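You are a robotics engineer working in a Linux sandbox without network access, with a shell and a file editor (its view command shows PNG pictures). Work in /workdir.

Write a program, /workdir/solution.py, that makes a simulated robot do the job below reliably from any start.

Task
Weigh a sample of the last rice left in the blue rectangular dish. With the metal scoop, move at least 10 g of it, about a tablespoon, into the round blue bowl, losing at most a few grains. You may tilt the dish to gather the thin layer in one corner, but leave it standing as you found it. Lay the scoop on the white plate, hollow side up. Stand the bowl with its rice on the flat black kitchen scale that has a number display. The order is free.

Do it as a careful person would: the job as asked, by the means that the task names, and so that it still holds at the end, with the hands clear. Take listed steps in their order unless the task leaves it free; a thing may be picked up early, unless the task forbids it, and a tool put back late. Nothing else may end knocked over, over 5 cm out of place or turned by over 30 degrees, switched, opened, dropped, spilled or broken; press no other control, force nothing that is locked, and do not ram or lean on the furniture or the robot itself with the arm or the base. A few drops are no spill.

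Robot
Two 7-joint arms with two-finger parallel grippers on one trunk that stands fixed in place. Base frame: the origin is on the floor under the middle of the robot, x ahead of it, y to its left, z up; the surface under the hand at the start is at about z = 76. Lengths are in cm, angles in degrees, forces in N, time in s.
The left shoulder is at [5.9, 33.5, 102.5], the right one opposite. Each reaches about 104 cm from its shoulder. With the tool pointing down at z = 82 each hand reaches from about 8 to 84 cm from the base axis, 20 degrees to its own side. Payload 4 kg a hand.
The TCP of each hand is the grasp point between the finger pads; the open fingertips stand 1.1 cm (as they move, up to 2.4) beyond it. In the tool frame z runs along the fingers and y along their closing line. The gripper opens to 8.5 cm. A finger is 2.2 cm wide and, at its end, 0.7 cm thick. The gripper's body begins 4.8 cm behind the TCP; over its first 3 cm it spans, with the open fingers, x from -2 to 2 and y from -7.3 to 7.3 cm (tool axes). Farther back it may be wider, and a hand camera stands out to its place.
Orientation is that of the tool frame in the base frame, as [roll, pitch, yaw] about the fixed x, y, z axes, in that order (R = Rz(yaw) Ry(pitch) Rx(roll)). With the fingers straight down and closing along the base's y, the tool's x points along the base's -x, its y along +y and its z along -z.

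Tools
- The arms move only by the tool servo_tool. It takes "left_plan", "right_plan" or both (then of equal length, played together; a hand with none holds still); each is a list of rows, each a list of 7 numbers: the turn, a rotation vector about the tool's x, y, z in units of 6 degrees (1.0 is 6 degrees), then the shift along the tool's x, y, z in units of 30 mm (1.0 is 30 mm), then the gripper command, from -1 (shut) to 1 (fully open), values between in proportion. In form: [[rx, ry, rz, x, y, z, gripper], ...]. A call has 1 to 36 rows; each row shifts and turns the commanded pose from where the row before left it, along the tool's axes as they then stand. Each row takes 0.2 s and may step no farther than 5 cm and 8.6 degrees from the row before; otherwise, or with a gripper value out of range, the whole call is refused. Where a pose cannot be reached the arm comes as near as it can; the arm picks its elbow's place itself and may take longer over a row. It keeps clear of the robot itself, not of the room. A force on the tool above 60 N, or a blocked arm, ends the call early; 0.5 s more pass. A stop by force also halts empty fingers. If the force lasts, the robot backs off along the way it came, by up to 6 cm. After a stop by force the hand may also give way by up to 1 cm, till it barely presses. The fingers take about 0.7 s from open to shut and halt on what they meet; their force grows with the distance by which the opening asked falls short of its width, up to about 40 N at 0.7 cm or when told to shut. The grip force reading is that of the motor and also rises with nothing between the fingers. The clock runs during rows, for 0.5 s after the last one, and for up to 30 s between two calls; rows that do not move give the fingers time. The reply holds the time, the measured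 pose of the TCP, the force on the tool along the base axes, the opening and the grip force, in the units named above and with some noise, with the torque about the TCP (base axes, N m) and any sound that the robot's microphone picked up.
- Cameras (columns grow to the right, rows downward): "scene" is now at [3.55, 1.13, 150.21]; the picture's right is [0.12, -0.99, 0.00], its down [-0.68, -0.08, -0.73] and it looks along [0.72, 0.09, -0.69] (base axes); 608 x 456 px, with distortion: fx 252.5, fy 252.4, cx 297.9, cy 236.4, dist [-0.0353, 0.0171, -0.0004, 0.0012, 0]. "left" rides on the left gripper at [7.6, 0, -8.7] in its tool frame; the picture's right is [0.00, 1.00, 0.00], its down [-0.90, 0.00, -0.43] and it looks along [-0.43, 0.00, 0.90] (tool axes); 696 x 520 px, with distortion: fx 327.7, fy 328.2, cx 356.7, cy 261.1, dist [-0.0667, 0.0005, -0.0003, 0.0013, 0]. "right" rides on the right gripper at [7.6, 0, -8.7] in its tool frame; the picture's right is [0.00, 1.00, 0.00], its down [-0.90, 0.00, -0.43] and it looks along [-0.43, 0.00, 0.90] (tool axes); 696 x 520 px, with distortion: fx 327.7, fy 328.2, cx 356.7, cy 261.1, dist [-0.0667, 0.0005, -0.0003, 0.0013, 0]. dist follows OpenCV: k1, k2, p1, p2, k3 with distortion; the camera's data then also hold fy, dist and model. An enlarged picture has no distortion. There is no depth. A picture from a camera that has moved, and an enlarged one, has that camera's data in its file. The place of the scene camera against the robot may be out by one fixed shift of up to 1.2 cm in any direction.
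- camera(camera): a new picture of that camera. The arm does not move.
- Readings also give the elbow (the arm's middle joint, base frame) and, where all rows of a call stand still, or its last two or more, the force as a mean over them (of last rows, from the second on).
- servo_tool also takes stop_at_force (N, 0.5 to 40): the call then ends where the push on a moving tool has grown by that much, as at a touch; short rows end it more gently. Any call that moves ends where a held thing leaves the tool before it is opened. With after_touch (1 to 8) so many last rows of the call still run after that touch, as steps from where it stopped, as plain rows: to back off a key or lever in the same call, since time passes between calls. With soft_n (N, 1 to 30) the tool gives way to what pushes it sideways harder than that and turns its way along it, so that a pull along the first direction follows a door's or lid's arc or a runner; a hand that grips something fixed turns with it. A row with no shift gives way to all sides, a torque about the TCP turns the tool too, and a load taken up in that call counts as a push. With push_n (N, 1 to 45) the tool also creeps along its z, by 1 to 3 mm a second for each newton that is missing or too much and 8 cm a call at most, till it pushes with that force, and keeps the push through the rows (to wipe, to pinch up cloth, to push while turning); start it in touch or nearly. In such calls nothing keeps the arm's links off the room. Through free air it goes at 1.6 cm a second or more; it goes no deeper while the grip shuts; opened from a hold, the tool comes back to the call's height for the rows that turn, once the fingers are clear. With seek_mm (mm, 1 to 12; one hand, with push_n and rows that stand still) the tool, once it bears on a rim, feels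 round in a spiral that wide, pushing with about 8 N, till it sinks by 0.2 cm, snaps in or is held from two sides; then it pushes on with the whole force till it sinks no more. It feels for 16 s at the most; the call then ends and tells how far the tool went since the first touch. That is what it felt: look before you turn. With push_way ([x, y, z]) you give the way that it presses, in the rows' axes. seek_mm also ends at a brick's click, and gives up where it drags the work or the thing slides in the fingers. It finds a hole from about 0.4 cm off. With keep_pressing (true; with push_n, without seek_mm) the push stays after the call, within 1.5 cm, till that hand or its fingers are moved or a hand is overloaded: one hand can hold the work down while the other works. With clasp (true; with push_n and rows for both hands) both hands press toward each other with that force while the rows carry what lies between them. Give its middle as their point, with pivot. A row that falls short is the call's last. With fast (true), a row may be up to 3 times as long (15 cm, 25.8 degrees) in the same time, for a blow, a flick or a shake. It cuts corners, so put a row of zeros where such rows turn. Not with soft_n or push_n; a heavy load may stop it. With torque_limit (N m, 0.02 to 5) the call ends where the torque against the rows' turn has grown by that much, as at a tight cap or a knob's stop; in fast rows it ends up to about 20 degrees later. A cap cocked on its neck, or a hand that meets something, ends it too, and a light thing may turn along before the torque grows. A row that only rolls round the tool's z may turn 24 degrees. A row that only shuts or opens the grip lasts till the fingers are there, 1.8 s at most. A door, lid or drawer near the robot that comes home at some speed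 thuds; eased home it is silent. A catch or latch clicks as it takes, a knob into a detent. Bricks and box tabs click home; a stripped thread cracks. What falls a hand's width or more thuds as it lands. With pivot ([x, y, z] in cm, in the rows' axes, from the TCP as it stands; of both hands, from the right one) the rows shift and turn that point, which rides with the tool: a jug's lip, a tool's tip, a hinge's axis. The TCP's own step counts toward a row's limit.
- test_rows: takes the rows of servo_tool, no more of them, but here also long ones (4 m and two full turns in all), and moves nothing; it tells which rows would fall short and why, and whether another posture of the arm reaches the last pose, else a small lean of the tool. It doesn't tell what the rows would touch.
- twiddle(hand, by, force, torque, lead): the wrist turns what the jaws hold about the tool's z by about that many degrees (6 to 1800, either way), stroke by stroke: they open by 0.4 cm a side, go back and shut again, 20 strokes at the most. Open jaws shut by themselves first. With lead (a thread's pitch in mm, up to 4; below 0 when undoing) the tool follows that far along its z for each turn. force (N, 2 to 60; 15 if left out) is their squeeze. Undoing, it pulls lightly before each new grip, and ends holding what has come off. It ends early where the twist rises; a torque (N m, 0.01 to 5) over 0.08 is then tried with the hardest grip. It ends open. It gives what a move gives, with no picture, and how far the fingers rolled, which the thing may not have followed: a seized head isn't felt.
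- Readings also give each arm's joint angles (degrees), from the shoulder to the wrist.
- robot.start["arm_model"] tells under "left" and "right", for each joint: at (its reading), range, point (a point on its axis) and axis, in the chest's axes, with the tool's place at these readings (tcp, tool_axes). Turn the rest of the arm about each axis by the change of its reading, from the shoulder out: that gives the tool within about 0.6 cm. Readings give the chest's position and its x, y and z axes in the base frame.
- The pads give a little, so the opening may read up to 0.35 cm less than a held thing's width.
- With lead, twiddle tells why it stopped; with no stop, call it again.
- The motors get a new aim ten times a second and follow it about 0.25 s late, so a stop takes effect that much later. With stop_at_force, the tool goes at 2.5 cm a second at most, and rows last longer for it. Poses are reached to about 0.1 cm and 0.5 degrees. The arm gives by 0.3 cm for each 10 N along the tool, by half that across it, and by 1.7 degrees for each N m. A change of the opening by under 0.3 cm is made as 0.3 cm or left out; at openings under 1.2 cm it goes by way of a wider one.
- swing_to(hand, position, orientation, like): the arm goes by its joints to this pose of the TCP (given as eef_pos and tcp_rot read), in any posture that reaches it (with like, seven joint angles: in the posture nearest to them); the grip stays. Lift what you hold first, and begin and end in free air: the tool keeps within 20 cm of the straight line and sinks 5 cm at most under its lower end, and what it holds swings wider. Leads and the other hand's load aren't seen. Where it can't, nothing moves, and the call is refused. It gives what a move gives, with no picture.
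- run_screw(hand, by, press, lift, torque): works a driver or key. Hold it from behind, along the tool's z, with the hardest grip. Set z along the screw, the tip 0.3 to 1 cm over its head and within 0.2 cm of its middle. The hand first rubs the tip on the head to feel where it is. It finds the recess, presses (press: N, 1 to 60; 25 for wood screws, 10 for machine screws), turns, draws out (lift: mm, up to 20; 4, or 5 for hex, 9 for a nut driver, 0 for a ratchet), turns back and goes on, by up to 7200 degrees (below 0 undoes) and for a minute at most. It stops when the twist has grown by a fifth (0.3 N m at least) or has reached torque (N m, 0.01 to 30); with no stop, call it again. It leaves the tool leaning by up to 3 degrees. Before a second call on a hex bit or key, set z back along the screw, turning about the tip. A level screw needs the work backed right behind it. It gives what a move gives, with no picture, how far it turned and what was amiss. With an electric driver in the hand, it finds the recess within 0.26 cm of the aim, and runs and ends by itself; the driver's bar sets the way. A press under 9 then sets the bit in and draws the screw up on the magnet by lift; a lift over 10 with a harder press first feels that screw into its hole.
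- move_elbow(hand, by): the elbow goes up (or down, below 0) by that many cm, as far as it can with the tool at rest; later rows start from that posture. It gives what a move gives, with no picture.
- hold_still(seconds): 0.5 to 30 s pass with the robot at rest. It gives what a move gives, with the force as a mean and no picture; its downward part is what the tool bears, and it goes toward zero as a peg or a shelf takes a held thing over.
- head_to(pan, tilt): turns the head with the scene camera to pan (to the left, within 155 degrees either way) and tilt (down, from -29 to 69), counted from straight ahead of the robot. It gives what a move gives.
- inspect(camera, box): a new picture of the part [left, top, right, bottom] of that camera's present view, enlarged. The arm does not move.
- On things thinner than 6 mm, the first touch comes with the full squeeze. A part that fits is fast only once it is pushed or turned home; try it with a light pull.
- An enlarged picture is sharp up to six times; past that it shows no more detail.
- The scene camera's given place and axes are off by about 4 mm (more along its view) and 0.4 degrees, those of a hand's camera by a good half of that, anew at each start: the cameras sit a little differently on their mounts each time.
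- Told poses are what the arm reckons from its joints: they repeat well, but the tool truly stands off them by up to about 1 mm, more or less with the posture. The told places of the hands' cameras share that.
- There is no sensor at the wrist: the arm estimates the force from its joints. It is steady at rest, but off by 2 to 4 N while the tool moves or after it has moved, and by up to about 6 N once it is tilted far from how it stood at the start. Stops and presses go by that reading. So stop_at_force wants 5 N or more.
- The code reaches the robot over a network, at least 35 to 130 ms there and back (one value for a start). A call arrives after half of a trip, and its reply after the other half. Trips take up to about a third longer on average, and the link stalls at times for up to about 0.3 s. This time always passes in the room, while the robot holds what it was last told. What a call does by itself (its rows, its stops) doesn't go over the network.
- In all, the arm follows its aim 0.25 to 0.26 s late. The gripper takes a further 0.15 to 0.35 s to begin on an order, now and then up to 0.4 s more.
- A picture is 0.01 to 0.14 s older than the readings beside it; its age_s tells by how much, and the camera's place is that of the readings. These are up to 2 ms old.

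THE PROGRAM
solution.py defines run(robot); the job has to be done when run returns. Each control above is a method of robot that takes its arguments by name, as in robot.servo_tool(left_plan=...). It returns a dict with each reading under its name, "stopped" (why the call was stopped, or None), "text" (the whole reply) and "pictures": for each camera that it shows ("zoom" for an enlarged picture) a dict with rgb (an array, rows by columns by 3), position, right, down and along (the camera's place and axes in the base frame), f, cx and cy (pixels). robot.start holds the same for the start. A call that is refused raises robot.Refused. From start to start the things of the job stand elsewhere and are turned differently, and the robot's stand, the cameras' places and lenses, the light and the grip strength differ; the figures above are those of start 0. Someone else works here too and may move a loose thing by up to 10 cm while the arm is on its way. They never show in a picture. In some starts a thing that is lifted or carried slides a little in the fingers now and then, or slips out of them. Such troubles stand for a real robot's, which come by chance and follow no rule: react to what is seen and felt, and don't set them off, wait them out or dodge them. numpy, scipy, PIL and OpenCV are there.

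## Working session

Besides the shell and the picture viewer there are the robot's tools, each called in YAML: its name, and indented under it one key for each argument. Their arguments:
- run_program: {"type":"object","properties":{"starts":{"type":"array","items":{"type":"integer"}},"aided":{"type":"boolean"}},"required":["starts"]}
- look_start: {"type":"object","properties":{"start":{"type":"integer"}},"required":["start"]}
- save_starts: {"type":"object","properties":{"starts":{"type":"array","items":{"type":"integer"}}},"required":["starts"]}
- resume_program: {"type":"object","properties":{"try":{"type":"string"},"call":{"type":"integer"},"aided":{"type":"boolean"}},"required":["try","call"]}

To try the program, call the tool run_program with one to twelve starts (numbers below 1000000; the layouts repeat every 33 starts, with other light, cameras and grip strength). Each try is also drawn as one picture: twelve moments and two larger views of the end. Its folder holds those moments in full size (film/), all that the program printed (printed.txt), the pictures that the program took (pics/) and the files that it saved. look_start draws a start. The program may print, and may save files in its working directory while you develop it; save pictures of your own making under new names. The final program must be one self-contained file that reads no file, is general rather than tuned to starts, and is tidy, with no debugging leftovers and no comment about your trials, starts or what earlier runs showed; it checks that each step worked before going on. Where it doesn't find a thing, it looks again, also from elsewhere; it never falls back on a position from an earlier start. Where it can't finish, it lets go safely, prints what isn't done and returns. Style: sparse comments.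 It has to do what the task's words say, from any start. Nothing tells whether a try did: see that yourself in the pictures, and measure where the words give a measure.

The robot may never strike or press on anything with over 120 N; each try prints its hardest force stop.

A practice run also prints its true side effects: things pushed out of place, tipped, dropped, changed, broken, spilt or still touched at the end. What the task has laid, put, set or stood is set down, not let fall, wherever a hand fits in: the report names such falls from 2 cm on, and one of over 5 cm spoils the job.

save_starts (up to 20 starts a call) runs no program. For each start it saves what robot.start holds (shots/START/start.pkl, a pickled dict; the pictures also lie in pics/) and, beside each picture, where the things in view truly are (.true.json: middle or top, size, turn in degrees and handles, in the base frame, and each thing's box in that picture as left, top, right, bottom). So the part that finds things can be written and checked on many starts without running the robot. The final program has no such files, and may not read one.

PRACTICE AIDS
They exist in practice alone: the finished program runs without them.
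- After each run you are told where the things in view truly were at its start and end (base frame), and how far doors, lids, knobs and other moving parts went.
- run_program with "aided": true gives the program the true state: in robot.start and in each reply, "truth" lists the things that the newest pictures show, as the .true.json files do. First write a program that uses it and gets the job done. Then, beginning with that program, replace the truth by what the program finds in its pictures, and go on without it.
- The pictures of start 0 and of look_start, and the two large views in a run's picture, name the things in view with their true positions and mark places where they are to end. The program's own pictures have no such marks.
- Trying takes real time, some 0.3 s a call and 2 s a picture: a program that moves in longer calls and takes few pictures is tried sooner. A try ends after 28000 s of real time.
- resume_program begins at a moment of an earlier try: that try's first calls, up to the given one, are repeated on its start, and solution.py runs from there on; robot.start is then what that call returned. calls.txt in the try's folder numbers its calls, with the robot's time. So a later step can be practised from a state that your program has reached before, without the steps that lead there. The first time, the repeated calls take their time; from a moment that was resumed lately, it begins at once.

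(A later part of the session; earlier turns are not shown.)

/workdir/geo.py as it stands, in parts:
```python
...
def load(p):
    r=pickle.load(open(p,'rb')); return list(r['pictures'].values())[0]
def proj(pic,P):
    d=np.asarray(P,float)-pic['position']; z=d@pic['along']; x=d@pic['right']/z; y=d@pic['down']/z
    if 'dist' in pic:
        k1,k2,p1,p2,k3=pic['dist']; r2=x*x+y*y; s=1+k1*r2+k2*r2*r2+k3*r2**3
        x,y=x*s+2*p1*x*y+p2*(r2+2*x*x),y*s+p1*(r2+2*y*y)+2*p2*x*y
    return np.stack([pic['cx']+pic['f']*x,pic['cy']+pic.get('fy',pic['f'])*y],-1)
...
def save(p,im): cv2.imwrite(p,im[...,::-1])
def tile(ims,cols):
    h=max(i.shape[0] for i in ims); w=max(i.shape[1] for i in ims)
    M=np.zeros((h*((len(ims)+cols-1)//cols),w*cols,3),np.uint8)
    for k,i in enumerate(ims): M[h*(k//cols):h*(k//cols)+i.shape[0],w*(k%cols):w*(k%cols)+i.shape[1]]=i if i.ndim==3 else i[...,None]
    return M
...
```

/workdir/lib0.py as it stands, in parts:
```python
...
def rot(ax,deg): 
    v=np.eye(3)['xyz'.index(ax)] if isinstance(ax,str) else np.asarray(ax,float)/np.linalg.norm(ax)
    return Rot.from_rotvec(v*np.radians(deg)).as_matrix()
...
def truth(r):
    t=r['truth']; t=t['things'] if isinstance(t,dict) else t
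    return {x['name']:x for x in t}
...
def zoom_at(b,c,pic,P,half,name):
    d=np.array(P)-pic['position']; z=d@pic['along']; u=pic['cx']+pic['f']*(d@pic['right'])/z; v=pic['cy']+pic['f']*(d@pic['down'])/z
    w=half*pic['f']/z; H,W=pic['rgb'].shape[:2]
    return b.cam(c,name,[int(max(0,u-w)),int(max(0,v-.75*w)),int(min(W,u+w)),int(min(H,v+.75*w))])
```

```bash
cd /workdir && python3 - <<'E'
import sys; sys.path.insert(0,'/workdir')
from geo import *
ims=[]
for n in 'abcdefg':
    for p in ('','z'):
        r=pickle.load(open(f'/workdir/runs/008_start7/{p}{n}.pkl','rb'))
        t=truth(r); print(n,[(k,t[k]['centre'],t[k]['yaw'],t[k]['tilt']) for k in ('cereal bowl','flour scoop') if k in t])
        ims.append(cv2.resize(load(f'/workdir/runs/008_start7/{p}{n}.pkl')['rgb'],(480,360),interpolation=cv2.INTER_AREA))
save('/workdir/v/a.png',tile(ims,4))
E
```

```text
a [('cereal bowl', [52.8, -21.9, 79.4], 177.0, 0), ('flour scoop', [46.1, -11.7, 88.3], 134.0, 25)]
a [('cereal bowl', [52.8, -21.9, 79.4], 177.0, 0), ('flour scoop', [46.0, -11.7, 88.3], 134.0, 25)]
b [('cereal bowl', [53.1, -21.5, 79.4], -174.0, 0), ('flour scoop', [45.6, -15.9, 87.4], 162.0, 34)]
b [('cereal bowl', [53.1, -21.5, 79.4], -174.0, 0), ('flour scoop', [45.6, -15.9, 87.4], 162.0, 34)]
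c [('cereal bowl', [53.4, -20.9, 79.5], -164.0, 2), ('flour scoop', [46.1, -17.0, 88.4], 174.0, 53)]
c [('cereal bowl', [53.4, -20.9, 79.5], -164.0, 2), ('flour scoop', [46.1, -17.0, 88.4], 174.0, 53)]
d [('cereal bowl', [53.8, -20.2, 79.5], -151.0, 1), ('flour scoop', [46.8, -17.6, 89.1], -179.0, 64)]
d [('cereal bowl', [53.8, -20.2, 79.5], -151.0, 1), ('flour scoop', [46.8, -17.6, 89.1], -179.0, 64)]
e [('cereal bowl', [53.9, -19.4, 79.4], -137.0, 0), ('flour scoop', [47.5, -17.7, 89.7], -174.0, 76)]
e [('cereal bowl', [53.9, -19.4, 79.4], -137.0, 0), ('flour scoop', [47.5, -17.7, 89.7], -174.0, 76)]
f [('cereal bowl', [53.8, -19.2, 79.4], -134.0, 0), ('flour scoop', [48.6, -17.6, 90.2], -173.0, 86)]
f [('cereal bowl', [53.8, -19.2, 79.4], -134.0, 0), ('flour scoop', [48.6, -17.6, 90.2], -173.0, 86)]
g [('cereal bowl', [53.8, -19.2, 79.4], -134.0, 0), ('flour scoop', [49.5, -17.0, 90.4], 161.0, 95)]
g [('cereal bowl', [53.8, -19.2, 79.4], -134.0, 0), ('flour scoop', [49.5, -17.0, 90.4], 161.0, 95)]
```

View /workdir/v/a.png

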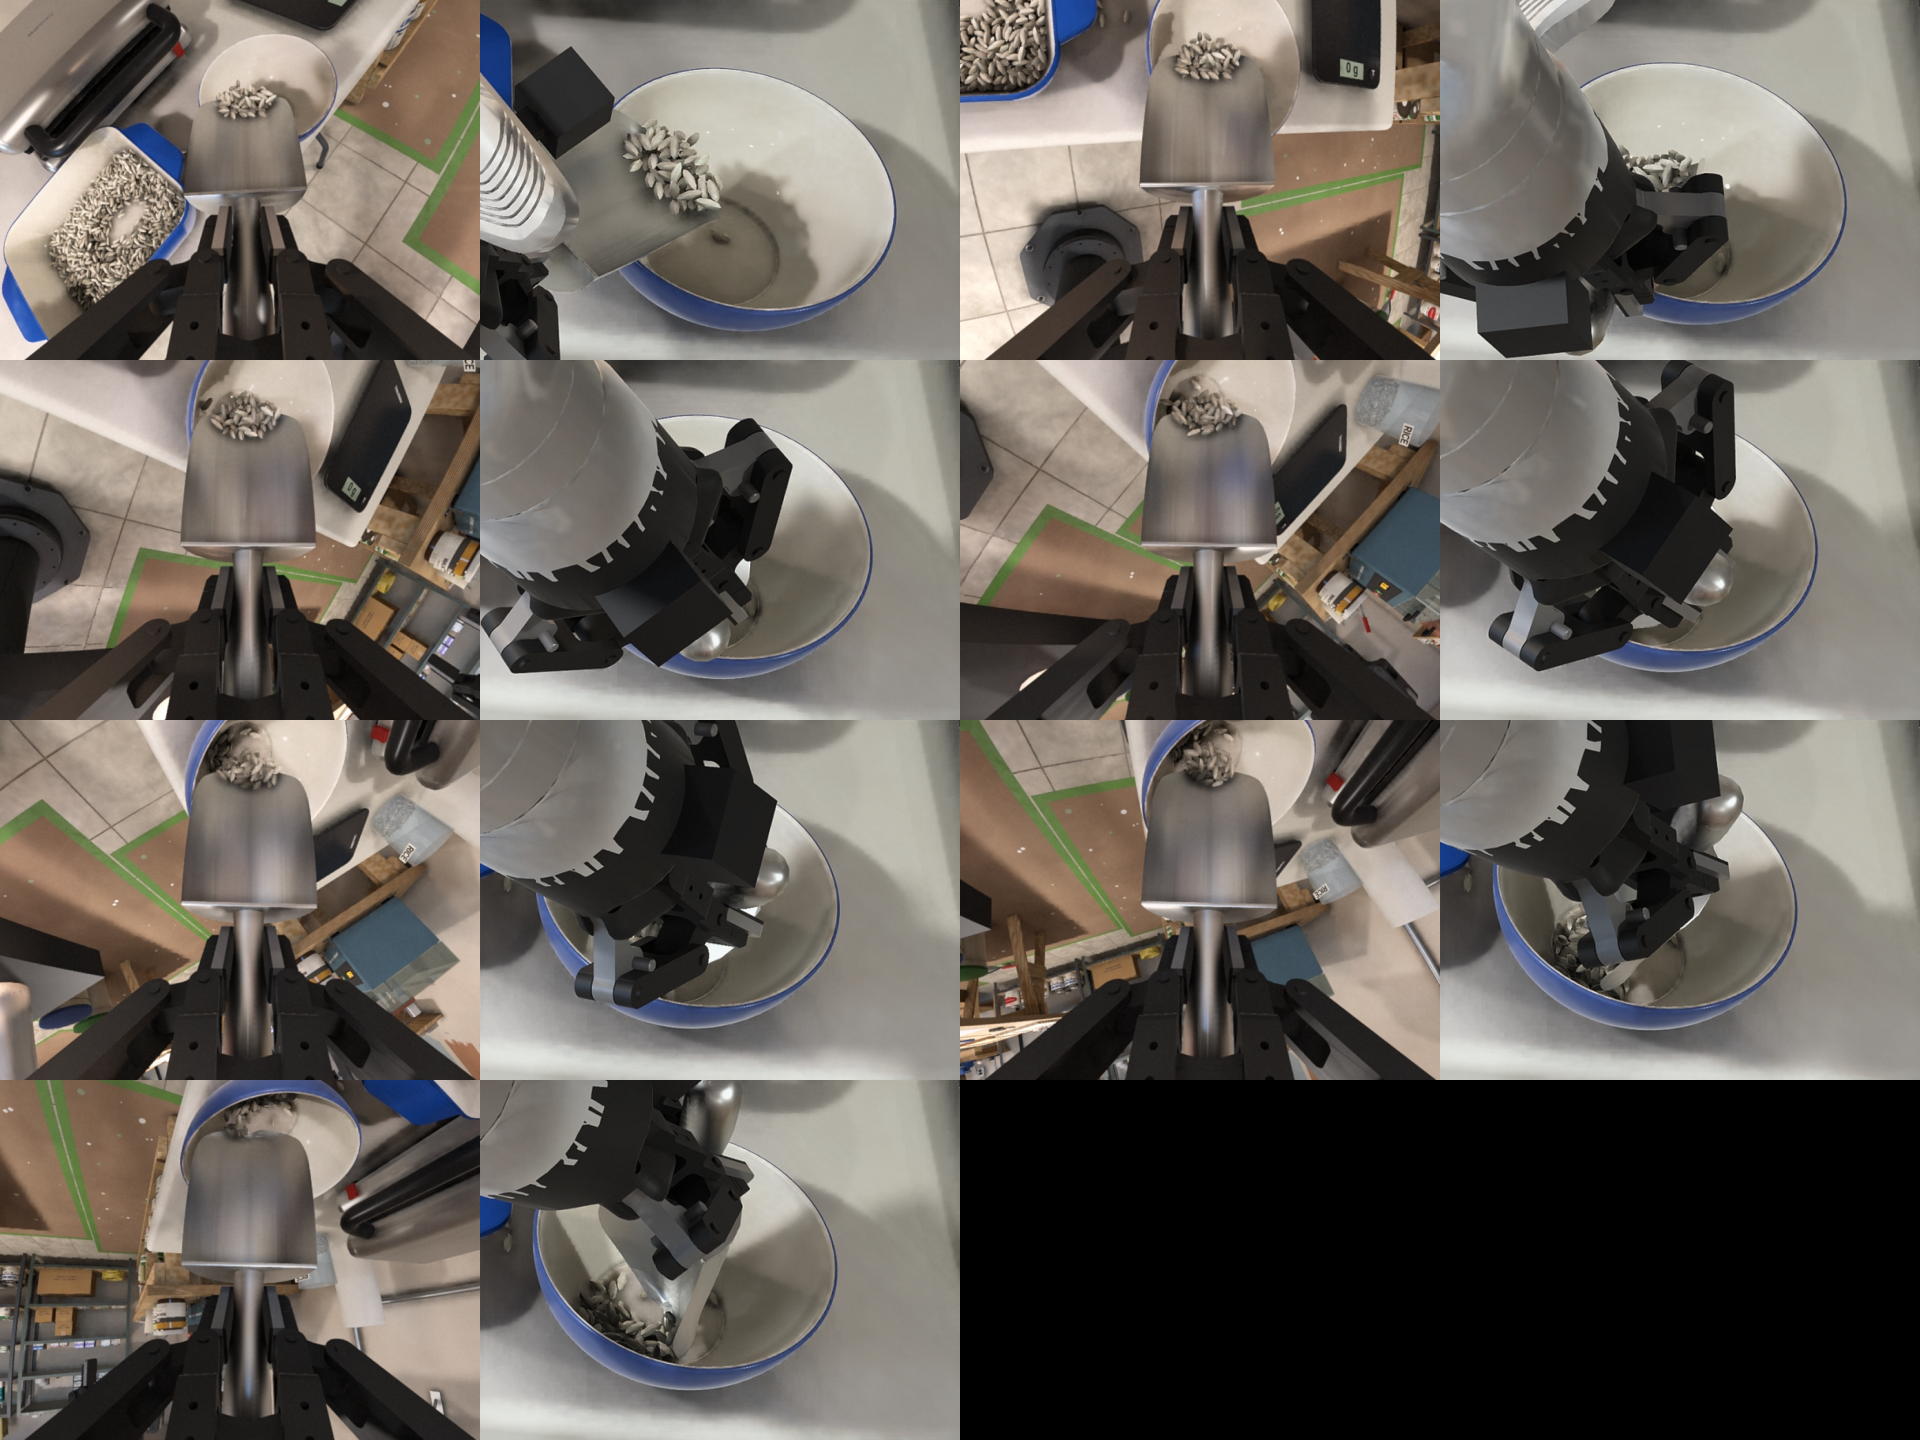

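```bash
cd /workdir && cat > data.py <<'E'
from geo import *
def shots(ns=range(40)):
    for n in ns:
        s=pickle.load(open(f'/workdir/shots/{n}/start.pkl','rb')); T={}
        for c in ('scene','left','right'):
            t=json.load(open(f'/workdir/shots/{n}/pics/000_{c}.true.json')); t=t['things'] if isinstance(t,dict) else t
            T.update({x['name']:x for x in t})
        yield n,s,T
def local(pic,c,yaw,z,hx,hy,s):
    X,Y=np.meshgrid(np.arange(-hx,hx,1/s),np.arange(hy,-hy,-1/s)); R=rot('z',yaw)
    P=np.stack([X,Y,0*X],-1)@R.T+[c[0],c[1],z]; uv=proj(pic,P).astype('f')
    return cv2.remap(pic['rgb'].astype('f'),uv[...,0],uv[...,1],cv2.INTER_CUBIC,borderValue=(np.nan,)*3)
def grid(im,hx,hy,s,step=2):
    for x in range(-int(hx//step)*step,int(hx)+1,step):
        for y in range(-int(hy//step)*step,int(hy)+1,step):
            cv2.circle(im,(int((x+hx)*s),int((hy-y)*s)),1,(255,0,0),-1)
    return im
E
python3 - <<'E'
import sys; sys.path.insert(0,'/workdir')
from data import *
import warnings; warnings.simplefilter('ignore')
A={k:[] for k in range(6)}
for n,s,T in shots():
    L,R=s['pictures']['left'],s['pictures']['right']
    d=T['oven dish']
    for p in (L,R): A[0].append(local(p,d['centre'],d['yaw'],82,15,11,20))
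    d=T['cereal bowl']; A[1].append(local(R,d['centre'],90,82.8,15,11,20))
    d=T['side plate']; A[2].append(local(L,d['centre'],90,78,15,11,20))
    if 'kitchen scale' in T: d=T['kitchen scale']; A[3].append(local(R,d['centre'],0,77.8,15,11,20))
    if 'sandwich press plate' in T: d=T['sandwich press plate']; A[4].append(local(R,d['handles'][0],90,84.5,15,11,20))
    d=T['flour scoop']; A[5].append(local(L,d['centre'],d['yaw']+180,78.5,15,11,20))
ims=[grid(np.clip(np.nan_to_num(np.nanpercentile(np.array(A[k]),[50,50,50,50,50,60][k],axis=0)),0,255).astype('uint8'),15,11,20) for k in A]
save('/workdir/v/a.png',tile(ims,3))
E
```

```text
(no output)
```

View /workdir/v/a.png

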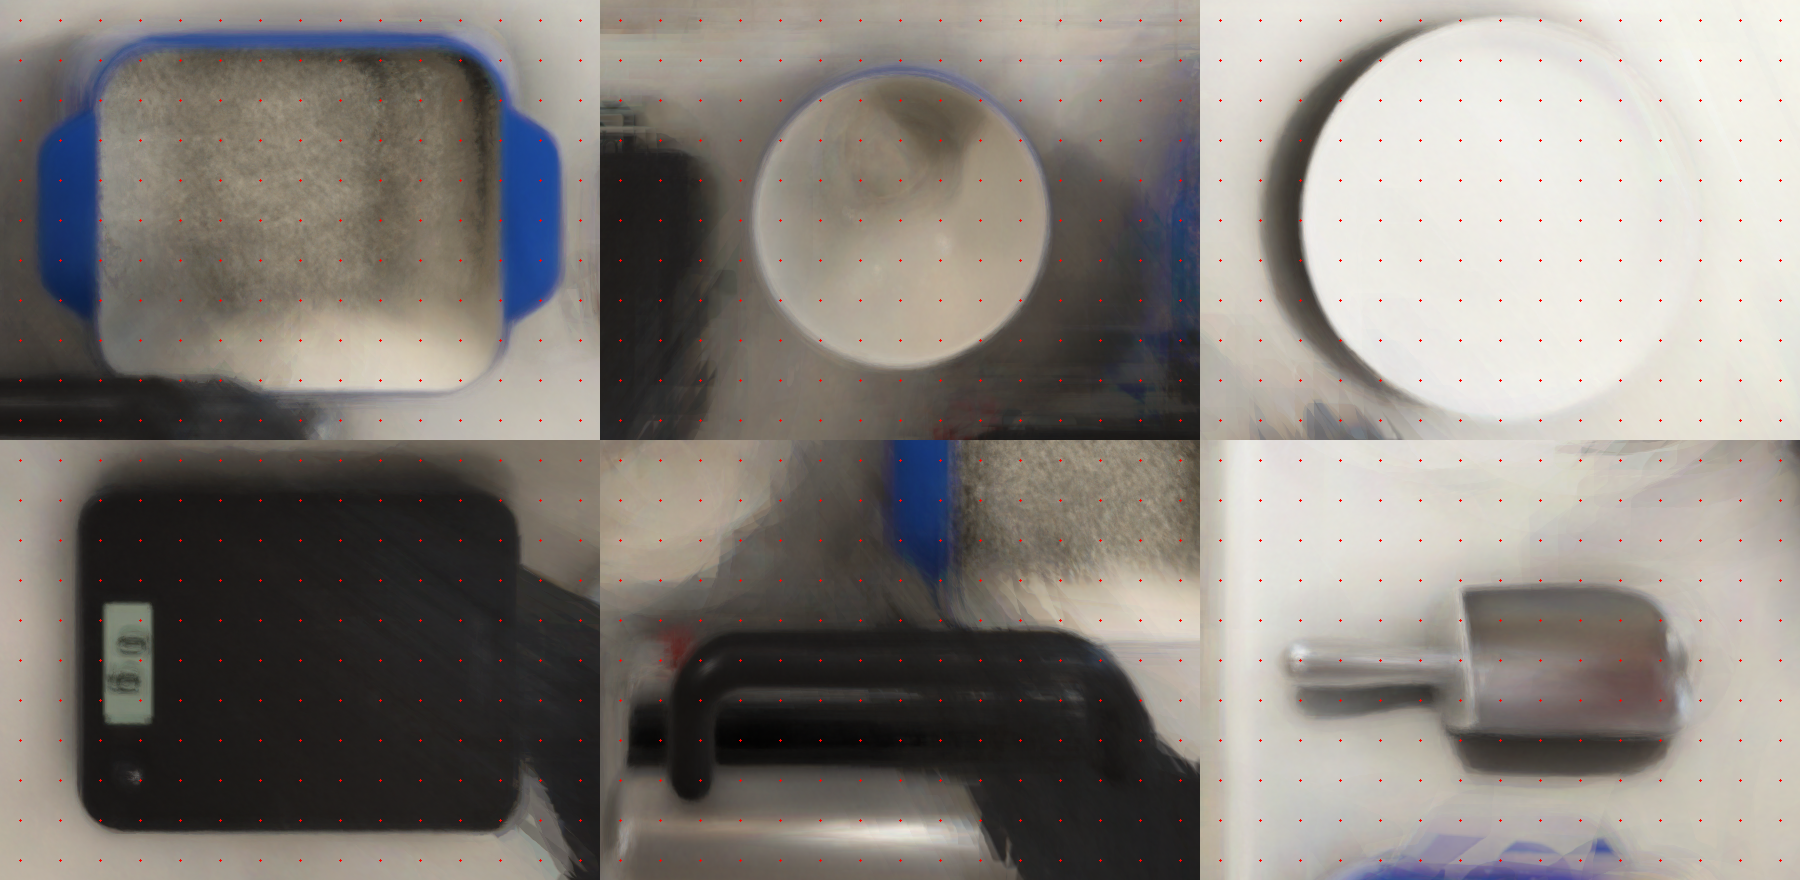

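```bash
cd /workdir && cat > p_head.py <<'E'
"""Scoop a sample of rice from the dish into the bowl, lay the scoop on the plate, stand the bowl on the scale.

Units are cm and degrees; poses are 4x4 matrices in the base frame.
"""
from collections import namedtuple

import cv2
import numpy as np
from numpy.linalg import inv, norm
from scipy.interpolate import CubicSpline
from scipy.spatial.transform import Rotation

TABLE = 76.0
UP = np.array([0.0, 0.0, 1.0])


# ---------------------------------------------------------------- geometry

def turn(axis, degrees):
    T = np.eye(4)
    i = "xyz".index(axis)
    j, k = (i + 1) % 3, (i + 2) % 3
    T[j, j] = T[k, k] = np.cos(np.radians(degrees))
    T[k, j] = np.sin(np.radians(degrees))
    T[j, k] = -T[k, j]
    return T


def shift(x, y, z):
    T = np.eye(4)
    T[:3, 3] = x, y, z
    return T


def motion(v):
    T = shift(*v[:3])
    T[:3, :3] = Rotation.from_rotvec(np.radians(v[3:])).as_matrix()
    return T


def apply(T, points):
    return np.asarray(points, float) @ T[:3, :3].T + T[:3, 3]


def standing(x, y, yaw=0.0):
    return shift(x, y, TABLE) @ turn("z", yaw)


def yaw_of(T):
    return np.degrees(np.arctan2(T[1, 0], T[0, 0]))


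def wrap(degrees):
    return (degrees + 180) % 360 - 180


def apart(A, B):
    """Distance and angle between two poses."""
    cos = (np.trace(A[:3, :3].T @ B[:3, :3]) - 1) / 2
    return norm(A[:3, 3] - B[:3, 3]), np.degrees(np.arccos(np.clip(cos, -1, 1)))


def resample(points, step):
    points = np.asarray(points, float)
    s = np.r_[0, np.cumsum(norm(np.diff(points, axis=0), axis=1))]
    at = np.linspace(0, s[-1], max(3, int(s[-1] / step) + 1))
    return np.stack([np.interp(at, s, c) for c in points.T], 1)


def rounded_box(half_x, half_y, radius, z, step=0.7):
    corners = []
    for k, (sx, sy) in enumerate([(1, 1), (-1, 1), (-1, -1), (1, -1)]):
        a = np.radians(90 * k + np.linspace(0, 90, 12))
        corners.append(np.c_[sx * (half_x - radius) + radius * np.cos(a),
                             sy * (half_y - radius) + radius * np.sin(a), np.full(12, z)])
    return resample(np.vstack(corners + [corners[0][:1]]), step)


def ring(radius, z):
    return rounded_box(radius, radius, radius, z, 0.5)


E
cat > p_things.py <<'E'
# ---------------------------------------------------------------- the things

# curves(eye) gives the outlines as seen from that point, each with the sign of the step in `channel`
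# from its left to its right side (0: either). `contrast` is the step that counts as a full edge.
Thing = namedtuple("Thing", "name curves channel contrast height yaws enough")

DISH_RIM = rounded_box(10.15, 8.62, 3.1, 6.0)
DISH_EAR = resample([(10.8, -5.1, 5.8), (12.3, -4.2, 5.8), (12.85, -3.4, 5.8), (13.0, -2.5, 5.8),
                     (13.0, 2.5, 5.8), (12.85, 3.4, 5.8), (12.3, 4.2, 5.8), (10.8, 5.1, 5.8)], 0.7)
DISH_CURVES = [(DISH_RIM, 1), (DISH_EAR, -1), (DISH_EAR * [-1, -1, 1], -1)]
BOWL_CURVES = [(ring(7.3, 6.8), 1)]
PLATE_CURVES = [(ring(9.9, 2.0), -1)]
SCALE_CURVES = [(rounded_box(11.0, 8.5, 2.0, 1.8), 1), (rounded_box(1.2, 3.0, 0.1, 1.8, 0.5) + [-8.6, 0, 0], -1)]
BAR_CURVES = [(resample([(5.5, 11.5, 8.5), (2.0, 11.4, 8.5), (0.3, 10.7, 8.5), (-0.9, 9.3, 8.5), (-1.35, 7.5, 8.5),
                         (-1.35, -7.5, 8.5), (-0.9, -9.3, 8.5), (0.3, -10.7, 8.5), (2.0, -11.4, 8.5),
                         (5.5, -11.5, 8.5)], 0.6), 1),
              (resample([(1.35, -7.5, 8.5), (1.35, 7.5, 8.5)], 0.9), 1)]

# Scoop frame: origin under the back plate, x toward the lip, z out of the hollow.
LIP = np.array([13.4, 0.0, 0.0])
SCOOP_AT_REST = shift(0, 0, 0.03) @ turn("x", -10)
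HALF_RIM = np.array([(13.35, 0, 0.14), (13.27, 0.8, 0.31), (13.02, 1.5, 0.59), (12.9, 2.1, 0.99), (12.2, 2.83, 1.46),
                     (11, 3.52, 2.11), (9.5, 3.71, 2.74), (8, 3.77, 3.16), (6, 3.76, 3.35), (3, 3.7, 3.35),
                     (0, 3.51, 3.37)])
SCOOP_RIM = resample(CubicSpline(np.arange(21), np.r_[(HALF_RIM * [1, -1, 1])[::-1], HALF_RIM[1:]],
                                 bc_type="natural")(np.linspace(0, 20, 81)), 0.5)
SCOOP_BACK = resample([(0.1, 3.2, 3.37), (0.1, -3.2, 3.37)], 0.4)
HANDLE_X = np.linspace(-0.8, -7.7, 15)
HANDLE_AXIS = np.c_[HANDLE_X, 0 * HANDLE_X, 1.88 - 0.09 * HANDLE_X]
HANDLE_RADIUS = np.interp(-HANDLE_X, [0, 1, 2.5, 4, 5.5, 7, 8], [0.99, 0.79, 0.81, 0.97, 1.09, 1.11, 1.0])[:, None]


def scoop_curves(eye):
    side = np.cross([1, 0, -0.09], HANDLE_AXIS - eye)
    side /= norm(side, axis=1)[:, None]
    back = np.cross(HANDLE_AXIS[-1] - eye, side[-1])
    back *= -np.sign(back[0]) / norm(back)
    a = np.radians(np.linspace(-60, 60, 5))[:, None]
    end = HANDLE_AXIS[-1] + HANDLE_RADIUS[-1] * (np.cos(a) * back + np.sin(a) * side[-1])
    return [(SCOOP_RIM, 0), (SCOOP_BACK, 0), (HANDLE_AXIS + side * HANDLE_RADIUS, 0),
            (HANDLE_AXIS - side * HANDLE_RADIUS, 0), (end, 0)]


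DISH = Thing("dish", lambda eye: DISH_CURVES, "blue", 0.12, 6.0, range(0, 180, 4), 0.6)
BOWL = Thing("bowl", lambda eye: BOWL_CURVES, "blue", 0.08, 6.8, [0], 0.6)
PLATE = Thing("plate", lambda eye: PLATE_CURVES, "light", 0.04, 2.0, [0], 0.35)
SCALE = Thing("scale", lambda eye: SCALE_CURVES, "light", 0.35, 1.8, range(0, 360, 4), 0.6)
SCOOP = Thing("scoop", scoop_curves, "light", 0.1, 2.6, range(0, 360, 4), 0.55)
BAR = Thing("sandwich press handle", lambda eye: BAR_CURVES, "light", 0.25, 8.5, range(-40, 41, 4), 0.5)


E
cat > p_see.py <<'E'
# ---------------------------------------------------------------- seeing

Fit = namedtuple("Fit", "pose score seen")


class View:
    """A picture, its camera, and which pixels are not covered by the hand or what it holds."""

    def __init__(self, picture):
        self.rgb = np.asarray(picture["rgb"])
        self.eye = np.array(picture["position"], float)
        self.axes = np.array([picture["right"], picture["down"], picture["along"]], float)
        self.focal = np.array([picture["f"], picture.get("fy", picture["f"])])
        self.centre = np.array([picture["cx"], picture["cy"]])
        self.dist = picture.get("dist", [0] * 5)
        smooth = cv2.GaussianBlur(self.rgb.astype(np.float32), (0, 0), 0.9) + 14
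        self.channels = {"light": np.log(smooth.mean(2)), "blue": np.log(smooth[..., 2] / smooth[..., 0])}
        self.free = np.zeros(self.rgb.shape[:2], np.float32)
        self.free[4:-4, 4:-4] = 1

    def project(self, points):
        p = (np.asarray(points, float) - self.eye) @ self.axes.T
        depth = np.maximum(p[..., 2], 0.5)
        x, y = p[..., 0] / depth, p[..., 1] / depth
        k1, k2, p1, p2, k3 = self.dist
        r2 = np.minimum(x * x + y * y, 3.0)
        radial = 1 + r2 * (k1 + r2 * (k2 + r2 * k3))
        return np.stack([x * radial + 2 * p1 * x * y + p2 * (r2 + 2 * x * x),
                         y * radial + 2 * p2 * x * y + p1 * (r2 + 2 * y * y)], -1) * self.focal + self.centre

    def hide(self, points, margin=0):
        hull = cv2.convexHull(np.clip(self.project(points), -4000, 4000).astype(np.int32))
        cv2.fillConvexPoly(self.free, hull, 0)
        if margin:
            cv2.polylines(self.free, [hull], True, 0, 2 * margin)


def sample(image, uv):
    uv = np.asarray(uv, np.float32)
    if uv.ndim == 2:
        return sample(image, uv[None])[0]
    return cv2.remap(image, uv[..., 0], uv[..., 1], cv2.INTER_LINEAR)


def outline(thing, pose, eye):
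    """Points on the thing's outlines, their directions and their signs, in the thing's own frame."""
    curves = thing.curves(apply(inv(pose), eye))
    return (np.vstack([c for c, _ in curves]), np.vstack([np.gradient(c, axis=0) for c, _ in curves]),
            np.concatenate([np.full(len(c), sign) for c, sign in curves]))


def edge_profiles(view, thing, pose, reach):
    """Edge strength across the outline, from -reach to reach pixels, at each of its points."""
    points, along, sign = outline(thing, pose, view.eye)
    uv = view.project(apply(pose, points))
    tangent = view.project(apply(pose, points + 0.1 * along)) - uv
    tangent /= norm(tangent, axis=1)[:, None] + 1e-9
    normal = np.c_[-tangent[:, 1], tangent[:, 0]]
    offsets = np.arange(-reach - 1.5, reach + 1.51, 0.5)
    across = uv[:, None] + normal[:, None] * offsets[:, None]
    values = np.mean([sample(view.channels[thing.channel], across + k * tangent[:, None]) for k in (-2, 0, 2)], 0)
    step = values[:, 6:] - values[:, :-6]
    step = np.where(sign[:, None] == 0, np.abs(step), np.maximum(step * sign[:, None], 0))
    step *= sample(view.free, across[:, 3:-3]) > 0.99
    return points, uv, normal, offsets[3:-3], step / thing.contrast


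def judge(view, thing, pose):
    """The share of the visible outline that has an edge right on it."""
    _, uv, _, offsets, step = edge_profiles(view, thing, pose, 4)
    visible = sample(view.free, uv) > 0.99
    on = step[:, np.abs(offsets) <= 1].max(1)
    beside = step[:, np.abs(offsets) >= 3].mean(1)
    hits = np.clip(on, 0, 1) * np.clip(1.5 * on / (beside + 1e-6) - 1.5, 0, 1)
    return Fit(pose, hits[visible].sum() / max(visible.sum(), 0.4 * len(uv)), visible.mean())


def refine(view, thing, pose, frame, slack, reaches):
    """Move the pose onto the edges; slack is the expected error along and about the axes of frame."""
    slack = np.array(slack, float)
    local = inv(frame) @ pose
    x = np.zeros(6)
    loose = np.flatnonzero(slack)
    for reach in reaches:
        pose = frame @ motion(x) @ local
        points, uv, normal, offsets, step = edge_profiles(view, thing, pose, reach)
        best = (np.sqrt(step) * np.exp(-0.5 * (offsets / reach) ** 2)).argmax(1)
        strength = np.clip(step[np.arange(len(best)), best], 0, 1) ** 2
        moved = [view.project(apply(frame @ motion(x + 0.01 * np.eye(6)[k]) @ local, points)) for k in loose]
        J = np.stack([((m - uv) * normal).sum(1) / 0.01 for m in moved], 1)
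        change = np.zeros(len(loose))
        for _ in range(4):
            weight = 0.2 * strength / (1 + ((offsets[best] - J @ change) / max(1.0, 0.3 * reach)) ** 2)
            change = np.linalg.solve((J.T * weight) @ J + np.diag(slack[loose] ** -2),
                                     (J.T * weight) @ offsets[best] - x[loose] / slack[loose] ** 2)
        x[loose] += change
    return judge(view, thing, frame @ motion(x) @ local)


def at_rest(thing, x, y, yaw):
    return standing(x, y, yaw) @ SCOOP_AT_REST if thing is SCOOP else standing(x, y, yaw)


def proposals(view, thing, low, high, count):
    """Likely places on the table within a box: a search of the outline in the picture laid flat."""
    cell, pad, bins = 0.4, 40, 24
    z = TABLE + thing.height
    xs, ys = (np.arange(a - pad * cell, b + (pad + 1) * cell, cell / 2) for a, b in zip(low, high))
    uv = view.project(np.stack(np.broadcast_arrays(xs[:, None], ys[None, :], z), -1))
    flat = sample(view.channels[thing.channel], uv)
    free = cv2.erode(sample(view.free, uv), np.ones((3, 3)))
    gx, gy = (cv2.Sobel(flat, -1, *d) / (4 * thing.contrast) for d in ((0, 1), (1, 0)))
    size, angle = cv2.cartToPolar(gx, gy)
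    size = np.minimum(size, 1) * (free > 0.99)
    direction = np.round(angle * bins / (2 * np.pi)).astype(np.int16) % bins
    maps = np.array([cv2.dilate(size * (direction == k), np.ones((4, 4)))[::2, ::2] for k in range(bins)])
    maps = np.maximum(maps, 0.8 * np.maximum(np.roll(maps, 1, 0), np.roll(maps, -1, 0)))
    if thing is SCOOP:
        maps = np.maximum(maps, np.roll(maps, bins // 2, 0))
    maps -= maps.mean(0)
    maps[:, free[::2, ::2] < 0.99] = 0.2
    nx, ny = maps.shape[1] - 2 * pad, maps.shape[2] - 2 * pad
    middle = (np.array(low) + high) / 2
    best, best_yaw = np.full((nx, ny), -1.0, np.float32), np.zeros((nx, ny))
    for yaw in thing.yaws:
        pose = at_rest(thing, *middle, yaw)
        points, along, sign = (a[::2] for a in outline(thing, pose, view.eye))
        rays = apply(pose, points) - view.eye
        cells = (view.eye[:2] + rays[:, :2] * (z - view.eye[2]) / rays[:, 2:] - middle) / cell
        cells = np.clip(np.round(cells).astype(int) + pad, 0, 2 * pad)
        along = along @ pose[:3, :3].T
        rising = np.arctan2(-along[:, 0], along[:, 1]) + np.pi * (sign < 0)
        total = np.zeros((nx, ny), np.float32)
        for (i, j), k in zip(cells, np.round(rising * bins / (2 * np.pi)).astype(int) % bins):
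            total += maps[k, i:i + nx, j:j + ny]
        best_yaw[total > best] = yaw
        best = np.maximum(best, total)
    found = []
    for _ in range(count):
        i, j = np.unravel_index(best.argmax(), best.shape)
        found.append((low[0] + i * cell, low[1] + j * cell, best_yaw[i, j]))
        best[max(0, i - 2):i + 3, max(0, j - 2):j + 3] = -1
    return found


def fit_on_table(view, thing, x, y, yaw):
    pixels = view.focal[0] / norm(view.eye - [x, y, TABLE])
    slack = [1, 1, 0, 4 * (thing is SCOOP), 0, 5 * (len(thing.yaws) > 1)]
    reaches = [max(2, round(cm * pixels)) for cm in (0.6, 0.45, 0.3, 0.2, 0.1)]
    return refine(view, thing, at_rest(thing, x, y, yaw), standing(x, y, yaw) @ shift(0, 0, 2), slack, reaches)


def find(view, thing, low, high):
    """The best fit of the thing standing on the table within a box."""
    places = proposals(view, thing, low, high, 8 if thing is SCOOP else 4)
    return max((fit_on_table(view, thing, *place) for place in places), key=lambda fit: fit.score)


def box_corners(xs, ys, zs):
    return np.array([(x, y, z) for x in xs for y in ys for z in zs], float)


def hide_fingers(view, tool, opening):
    half = opening / 2
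    tip = 2.4 - 1.3 * (opening / 8.5) ** 2
    for side in (1, -1):
        pad = box_corners((-1.1, 1.1), (half, half + 0.8), [tip])
        joint = box_corners((-1.4, 1.4), (half, half + 1.9), [tip - 4.2])
        link = box_corners((-1.9, 1.9), (half - 0.3, half + 1.9), [tip - 5.2])
        knuckle = box_corners((-1.9, 1.9), (half, half + 3.6), [tip - 6.5])
        body = box_corners((-2.0, 2.0), (0.5, 7.3), [-6.5])
        for a, b in ((pad, joint), (joint, link), (link, knuckle), (knuckle, body)):
            view.hide(apply(tool, np.vstack([a, b]) * [1, side, 1]), 10)


E
cat > tsee.py <<'E'
from data import shots, tile, save, cv2, np, pickle, load, truth, pose as rpose
import time,sys
exec(''.join(open(f'/workdir/p_{n}.py').read() for n in ('head','things','see')))
def overlay(view,fits,s=1):
    im=(view.rgb*(0.6+0.4*view.free[...,None])).astype('uint8'); im[...,1]=np.where(view.free<1,np.minimum(im[...,1].astype(int)+40,255),im[...,1])
    im=cv2.resize(im,None,fx=s,fy=s,interpolation=cv2.INTER_CUBIC)
    for th,f in fits:
        for c,_ in th.curves(apply(inv(f.pose),view.eye)):
            uv=(view.project(apply(f.pose,c))+.5)*s-.5
            for p in uv: cv2.circle(im,(int(np.clip(p[0],-99,9999)*16),int(np.clip(p[1],-99,9999)*16)),16,(255,0,0),-1,cv2.LINE_AA,4)
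    return im
def true_pose(th,T):
    k={'dish':'oven dish','bowl':'cereal bowl','plate':'side plate','scale':'kitchen scale','scoop':'flour scoop','sandwich press handle':'sandwich press plate'}[th.name]
    if k not in T: return None
    t=T[k]; c=t['centre']
    if th is BAR: return standing(*t['handles'][0][:2])
    if th is SCOOP: return standing(c[0],c[1],t['yaw']+180)@shift(-2.25,-0.45,0)@SCOOP_AT_REST
    return standing(c[0],c[1],t['yaw']+(90 if th is SCALE else 0))
def err(th,f,P):
    if P is None: return np.array([np.nan]*3)
    a=wrap(yaw_of(f.pose)-yaw_of(P)); a=0 if len(th.yaws)==1 else wrap(2*a)/2 if th is DISH else a
    return np.r_[f.pose[:2,3]-P[:2,3],a]
if __name__=='__main__':
    ims=[]; tt={}
    for n,s,T in shots():
        out='%2d'%n
        for h,things in (('left',(PLATE,SCOOP)),('right',(DISH,BOWL,SCALE,BAR))):
            v=View(s['pictures'][h]); hide_fingers(v,rpose(s,h),8.5); fits=[]
            for th in things:
                t0=time.process_time(); f=find(v,th,(46,0 if h=='left' else -62),(80,75 if h=='left' else 22)); tt[th.name]=time.process_time()-t0; fits.append((th,f))
                e=err(th,f,true_pose(th,T)); out+=' | %s %.2f %.2f %5.1f %5.1f %4.0f%s'%(th.name[:3],f.score,f.seen,*e,'*' if norm(e[:2])>1.2 or abs(e[2])>5 else ' ')
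            if n in eval(sys.argv[1]): ims.append(overlay(v,fits))
        print(out)
    print(tt); save('/workdir/v/a.png',tile(ims,3))
E
python3 tsee.py "(0,1,2)"
```

```text
 0 | pla 0.74 0.77  -0.2  -0.3    0  | sco 0.71 1.00  -0.5   0.3   -5* | dis 0.98 0.51  -0.2  -0.1   -0  | bow 0.82 1.00  -0.3  -0.1    0  | sca 0.94 0.70  -0.2  -0.1    0  | san 1.00 0.49  -0.3  -0.1    0 
 1 | pla 0.55 0.89  -0.1  -0.2    0  | sco 0.92 1.00  -0.0   0.0   -1  | dis 0.93 0.62  -0.2  -0.5   -1  | bow 0.55 1.00  -0.1  -0.0    0  | sca 0.90 0.79  -0.2   0.3   -0  | san 1.00 0.45  -0.6   0.1    1 
 2 | pla 0.67 0.75   0.1  -0.7    0  | sco 0.80 0.94   0.1  -0.4   -0  | dis 0.96 0.83  -0.4  -0.2   -1  | bow 0.71 0.87  -0.3  -0.2    0  | sca 0.91 0.67   nan   nan  nan  | san 0.98 0.78  -0.6  -0.1   -0 
 3 | pla 0.68 0.80  -0.4  -0.1    0  | sco 0.75 1.00  -0.5  -0.1   -0  | dis 0.92 0.39   0.3   0.1   -0  | bow 0.59 0.83   0.2   0.1    0  | sca 0.96 0.80   0.0  -0.1   -0  | san 0.59 0.75 -16.0   6.6   -0*
 4 | pla 1.00 0.46  -0.0   0.0    0  | sco 0.80 0.48 -16.9  -6.2   92* | dis 0.98 0.60   0.2  -0.4   -1  | bow 0.67 1.00   0.0  -0.5    0  | sca 0.91 0.44   nan   nan  nan  | san 0.88 0.73   nan   nan  nan 
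 5 | pla 0.86 1.00  -0.2  -0.1    0  | sco 0.89 1.00  -0.0   0.1   -0  | dis 0.88 0.48  -0.0  -0.3   -0  | bow 0.65 1.00  -0.0  -0.0    0  | sca 0.77 0.82   0.0   0.3    0  | san 0.96 0.41  -0.2   0.0   -0 
 6 | pla 0.87 0.59  -0.3   0.0    0  | sco 0.81 1.00  -0.2  -0.0   -0  | dis 0.93 0.62  -0.1   0.2   -1  | bow 0.76 1.00  -0.0  -0.2    0  | sca 0.84 0.83  -0.1  -0.3    0  | san 0.96 0.49   0.0  -0.0    1 
 7 | pla 0.88 0.91   0.1  -0.3    0  | sco 0.74 1.00   0.7  -1.1    5* | dis 0.95 0.79   0.2   0.1   -0  | bow 0.69 1.00   0.2   0.2    0  | sca 0.94 0.70   0.1   0.6    1  | san 1.00 0.55   0.1   0.2   -0 
 8 | pla 0.66 0.86  -0.0  -0.4    0  | sco 0.84 1.00   0.1  -0.5   -1  | dis 0.99 0.71  -0.0  -0.4   -1  | bow 0.70 1.00   0.0  -0.4    0  | sca 0.96 0.62   0.1  -0.4    1  | san 1.00 0.63   0.1  -0.3   -1 
 9 | pla 0.71 0.74  -0.0  -0.1    0  | sco 0.89 1.00   0.5  -0.2   -0  | dis 0.99 0.82   0.0   0.0   -0  | bow 0.58 1.00   0.1   0.0    0  | sca 1.00 0.61   0.1   0.5    1  | san 1.00 0.70  -0.1   0.1   -0 
10 | pla 0.58 0.78   0.2  -0.4    0  | sco 0.72 1.00   0.3  -0.5   -0  | dis 0.80 0.80   0.0  -0.1   -0  | bow 0.68 1.00  -0.1  -0.3    0  | sca 0.97 0.61  -0.1  -0.5    1  | san 0.98 0.71   0.2  -0.4   -1 
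11 | pla 0.66 0.94  -0.0  -0.5    0  | sco 0.80 0.80  -0.2  -0.3   -1  | dis 0.89 0.68  -0.4   0.1    0  | bow 0.69 1.00  -0.1   0.0    0  | sca 0.96 0.83   0.0  -0.2    0  | san 0.91 0.52  -0.1   0.2    0 
12 | pla 0.78 0.84  -0.3  -0.3    0  | sco 0.78 1.00  -0.4  -0.3   -0  | dis 0.99 0.68   0.0  -0.1   -0  | bow 0.67 0.51   0.7 -38.5    0* | sca 0.93 0.62  -0.2   0.2    0  | san 1.00 0.62  -0.1  -0.0   -1 
13 | pla 0.92 0.78  -0.1   0.2    0  | sco 0.64 0.79   0.4  -0.9   12* | dis 0.91 0.62   0.4   0.3   -0  | bow 0.70 1.00   0.4   0.1    0  | sca 0.90 0.82   0.4  -0.1    0  | san 0.69 0.74 -15.2  11.4    0*
14 | pla 0.61 0.78   5.2 -47.7    0* | sco 0.84 0.79   0.7  -0.2   -1  | dis 0.84 0.45   0.0  -0.1   -0  | bow 0.57 0.97  -0.1   0.2    0  | sca 0.93 0.82  -0.3   0.1   -1  | san 0.59 0.71 -15.9   5.8    1*
15 | pla 0.99 0.54   0.3  -0.0    0  | sco 0.89 0.44   1.5   0.0    1* | dis 0.98 0.82  -0.2  -0.0   -1  | bow 0.68 0.40  -4.3 -36.9    0* | sca 0.97 0.65  -0.0   0.5    1  | san 0.98 0.74  -0.2   0.2   -0 
16 | pla 0.66 0.78  -0.5  -0.3    0  | sco 0.82 1.00  -0.2  -0.3    0  | dis 0.93 0.42  -0.1   0.1   -1  | bow 0.72 0.90  -0.2  -0.0    0  | sca 0.97 0.67  -0.2  -0.1    0  | san 0.96 0.53  -0.0  -0.1   -0 
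17 | pla 0.70 0.50  -0.2   0.0    0  | sco 0.91 1.00  -0.1  -0.0   -0  | dis 0.97 0.79   0.0  -0.3   -1  | bow 0.64 1.00  -0.0  -0.1    0  | sca 0.96 0.79  -0.1  -0.1   -0  | san 1.00 0.52   nan   nan  nan 
18 | pla 0.82 1.00  -0.2  -0.0    0  | sco 0.92 1.00  -0.3   0.0   -0  | dis 0.89 0.54   0.1  -0.2   -0  | bow 0.78 1.00   0.1  -0.2    0  | sca 0.94 0.70   0.2  -0.3    0  | san 1.00 0.52   0.2  -0.1    0 
19 | pla 0.92 0.66  -0.0   0.2    0  | sco 0.57 1.00   0.7  -0.7    5* | dis 0.96 0.60  -0.0  -0.4   -0  | bow 0.71 1.00   0.0  -0.3    0  | sca 0.80 0.83  -0.1   0.0    1  | san 0.99 0.48  -0.1  -0.2   -1 
20 | pla 0.80 0.70  -0.1  -0.3    0  | sco 0.84 0.90   0.1  -0.2   -1  | dis 0.77 0.71  -0.5   0.5    1  | bow 0.73 1.00  -0.5   0.1    0  | sca 0.87 0.73  -0.4  -0.1    0  | san 1.00 0.55  -0.3   0.1    2 
21 | pla 0.86 0.81  -0.2  -0.6    0  | sco 0.84 1.00   0.2  -0.5    0  | dis 0.90 0.47   0.0  -0.5   -1  | bow 0.67 1.00  -0.0  -0.3    0  | sca 0.96 0.70  -0.0  -0.2    0  | san 1.00 0.49   0.0  -0.3   -1 
22 | pla 0.86 0.89  -0.1  -0.2    0  | sco 0.87 0.98  -0.2  -0.2   -1  | dis 0.94 0.51  -0.2   0.0    0  | bow 0.64 0.80  -0.1   0.1    0  | sca 1.00 0.82  -0.0   0.0    0  | san 0.81 0.45  -0.3   0.3   -1 
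23 | pla 0.97 0.59  -0.3  -0.1    0  | sco 0.84 1.00  -0.2  -0.1   -0  | dis 0.95 0.60  -0.3   0.1   -1  | bow 0.69 1.00  -0.4   0.1    0  | sca 0.93 0.68  -0.4  -0.1    0  | san 1.00 0.49  -0.3  -0.1    0 
24 | pla 1.00 0.54   0.0  -0.2    0  | sco 0.64 0.94  -0.2   0.8    5  | dis 0.98 0.82   0.4  -0.3   -1  | bow 0.68 1.00   0.4  -0.2    0  | sca 0.99 0.63   0.3   0.0    0  | san 1.00 0.67   0.2  -0.1   -0 
25 | pla 0.84 0.94  -0.2  -0.4    0  | sco 0.72 1.00   0.1  -0.8    3  | dis 0.97 0.65   0.1  -0.0   -0  | bow 0.66 1.00   0.1   0.1    0  | sca 0.91 0.79   0.0   0.2   -1  | san 0.82 0.59   3.8  -2.8   -2*
26 | pla 0.88 0.61  -0.2   0.3    0  | sco 0.89 1.00   0.1   0.1    1  | dis 0.98 0.71  -0.0  -0.0   -1  | bow 0.62 0.48 -11.5 -39.7    0* | sca 0.82 0.79   0.2   0.4   -0  | san 1.00 0.56  -0.0   0.3   -1 
27 | pla 0.92 0.65   0.0   0.0    0  | sco 0.68 1.00   0.4  -0.7    5* | dis 0.94 0.65  -0.2   0.1   -1  | bow 0.58 1.00  -0.2   0.2    0  | sca 0.91 0.79  -0.3   0.3   -1  | san 0.64 0.88   nan   nan  nan 
28 | pla 0.93 0.75   0.1  -0.0    0  | sco 0.84 1.00   0.1  -0.2   -0  | dis 0.79 0.49   0.3   0.3   -1  | bow 0.55 1.00   0.2   0.1    0  | sca 0.96 0.45   0.3  -0.3  180* | san 0.84 0.66   4.9  -0.1   -0*
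29 | pla 0.95 0.75  -0.2  -0.4    0  | sco 0.79 0.84   0.1  -0.3   -1  | dis 0.81 0.40   0.5   0.2   -1  | bow 0.62 0.93   0.3   0.0    0  | sca 0.95 0.71   0.3  -0.1   -0  | san 0.48 0.70 -15.4   6.7    2*
30 | pla 0.85 0.61   0.3  -0.2    0  | sco 0.63 0.27 -12.4  26.2   95* | dis 0.82 0.34  -0.2   0.2   -0  | bow 0.79 0.76  -0.2   0.1    0  | sca 0.99 0.76  -0.2  -0.1    0  | san 0.46 0.56 -16.7   9.6    0*
31 | pla 0.97 0.59  -0.2  -0.4    0  | sco 0.93 0.91  -0.1  -0.2    0  | dis 0.96 0.82   0.3   0.2   -0  | bow 0.81 1.00   0.2   0.0    0  | sca 1.00 0.61   nan   nan  nan  | san 1.00 0.70   nan   nan  nan 
32 | pla 0.74 0.86  -0.0  -0.1    0  | sco 0.76 1.00   0.0   0.5    3  | dis 0.97 0.87   0.2   0.3   -1  | bow 0.76 1.00   0.2   0.2    0  | sca 0.97 0.73   0.2   0.3    0  | san 1.00 0.62   0.3   0.2   -1 
33 | pla 0.80 0.85  -0.2   0.0    0  | sco 0.92 0.61   0.1  -0.2   -1  | dis 0.72 0.46  -0.0  -0.5   -1  | bow 0.50 1.00   0.1  -0.1    0  | sca 0.89 0.67  -0.0   0.6    1  | san 1.00 0.47  -0.3   0.1   -1 
34 | pla 0.91 0.76  -0.3  -0.0    0  | sco 0.94 1.00  -0.1  -0.1   -1  | dis 0.76 0.65  -0.0  -0.1   -1  | bow 0.63 1.00  -0.0   0.1    0  | sca 0.97 0.84  -0.3   0.3   -0  | san 0.88 0.59  -0.3   0.3   -2 
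35 | pla 0.85 0.75  -0.6  -0.8    0  | sco 0.89 0.94  -0.4  -0.3    2  | dis 0.92 0.46  -0.5   0.1   -0  | bow 0.74 1.00  -0.3  -0.1    0  | sca 0.91 0.69  -0.1  -0.1    1  | san 0.96 0.38   0.0   0.2   -2 
36 | pla 0.86 0.72  -0.3   0.1    0  | sco 0.86 1.00   0.1  -0.2    1  | dis 0.95 0.46   0.2  -0.1   -1  | bow 0.64 1.00   0.3  -0.0    0  | sca 1.00 0.67   0.3   0.1   -0  | san 1.00 0.45   0.5   0.2   -3 
37 | pla 0.56 0.27  -0.1  -0.4    0  | sco 0.65 1.00  -0.1   0.5   -6* | dis 0.89 0.37   0.0  -0.1   -1  | bow 0.78 1.00   0.0  -0.3    0  | sca 0.91 0.72   0.0  -0.5    0  | san 0.75 0.49   4.1  -0.1   -1*
38 | pla 1.00 0.70  -0.3   0.0    0  | sco 0.91 0.96  -0.2   0.2   -0  | dis 0.95 0.45  -0.3  -0.2    0  | bow 0.72 1.00  -0.1  -0.1    0  | sca 0.91 0.82  -0.2  -0.2    0  | san 0.92 0.41  -0.3  -0.0    0 
39 | pla 0.90 0.68   0.0  -0.1    0  | sco 0.79 1.00   0.0  -0.0    0  | dis 0.89 0.82   0.4  -0.2   -0  | bow 0.67 1.00   0.2  -0.3    0  | sca 0.85 0.82   0.2  -0.2   -0  | san 0.99 0.53   0.3  -0.1   -0 
{'plate': 0.046942404999999354, 'scoop': 0.15014599200000234, 'dish': 0.0815805730000001, 'bowl': 0.04545307600000115, 'scale': 0.11403712799999965, 'sandwich press handle': 0.060766246000000024}
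```

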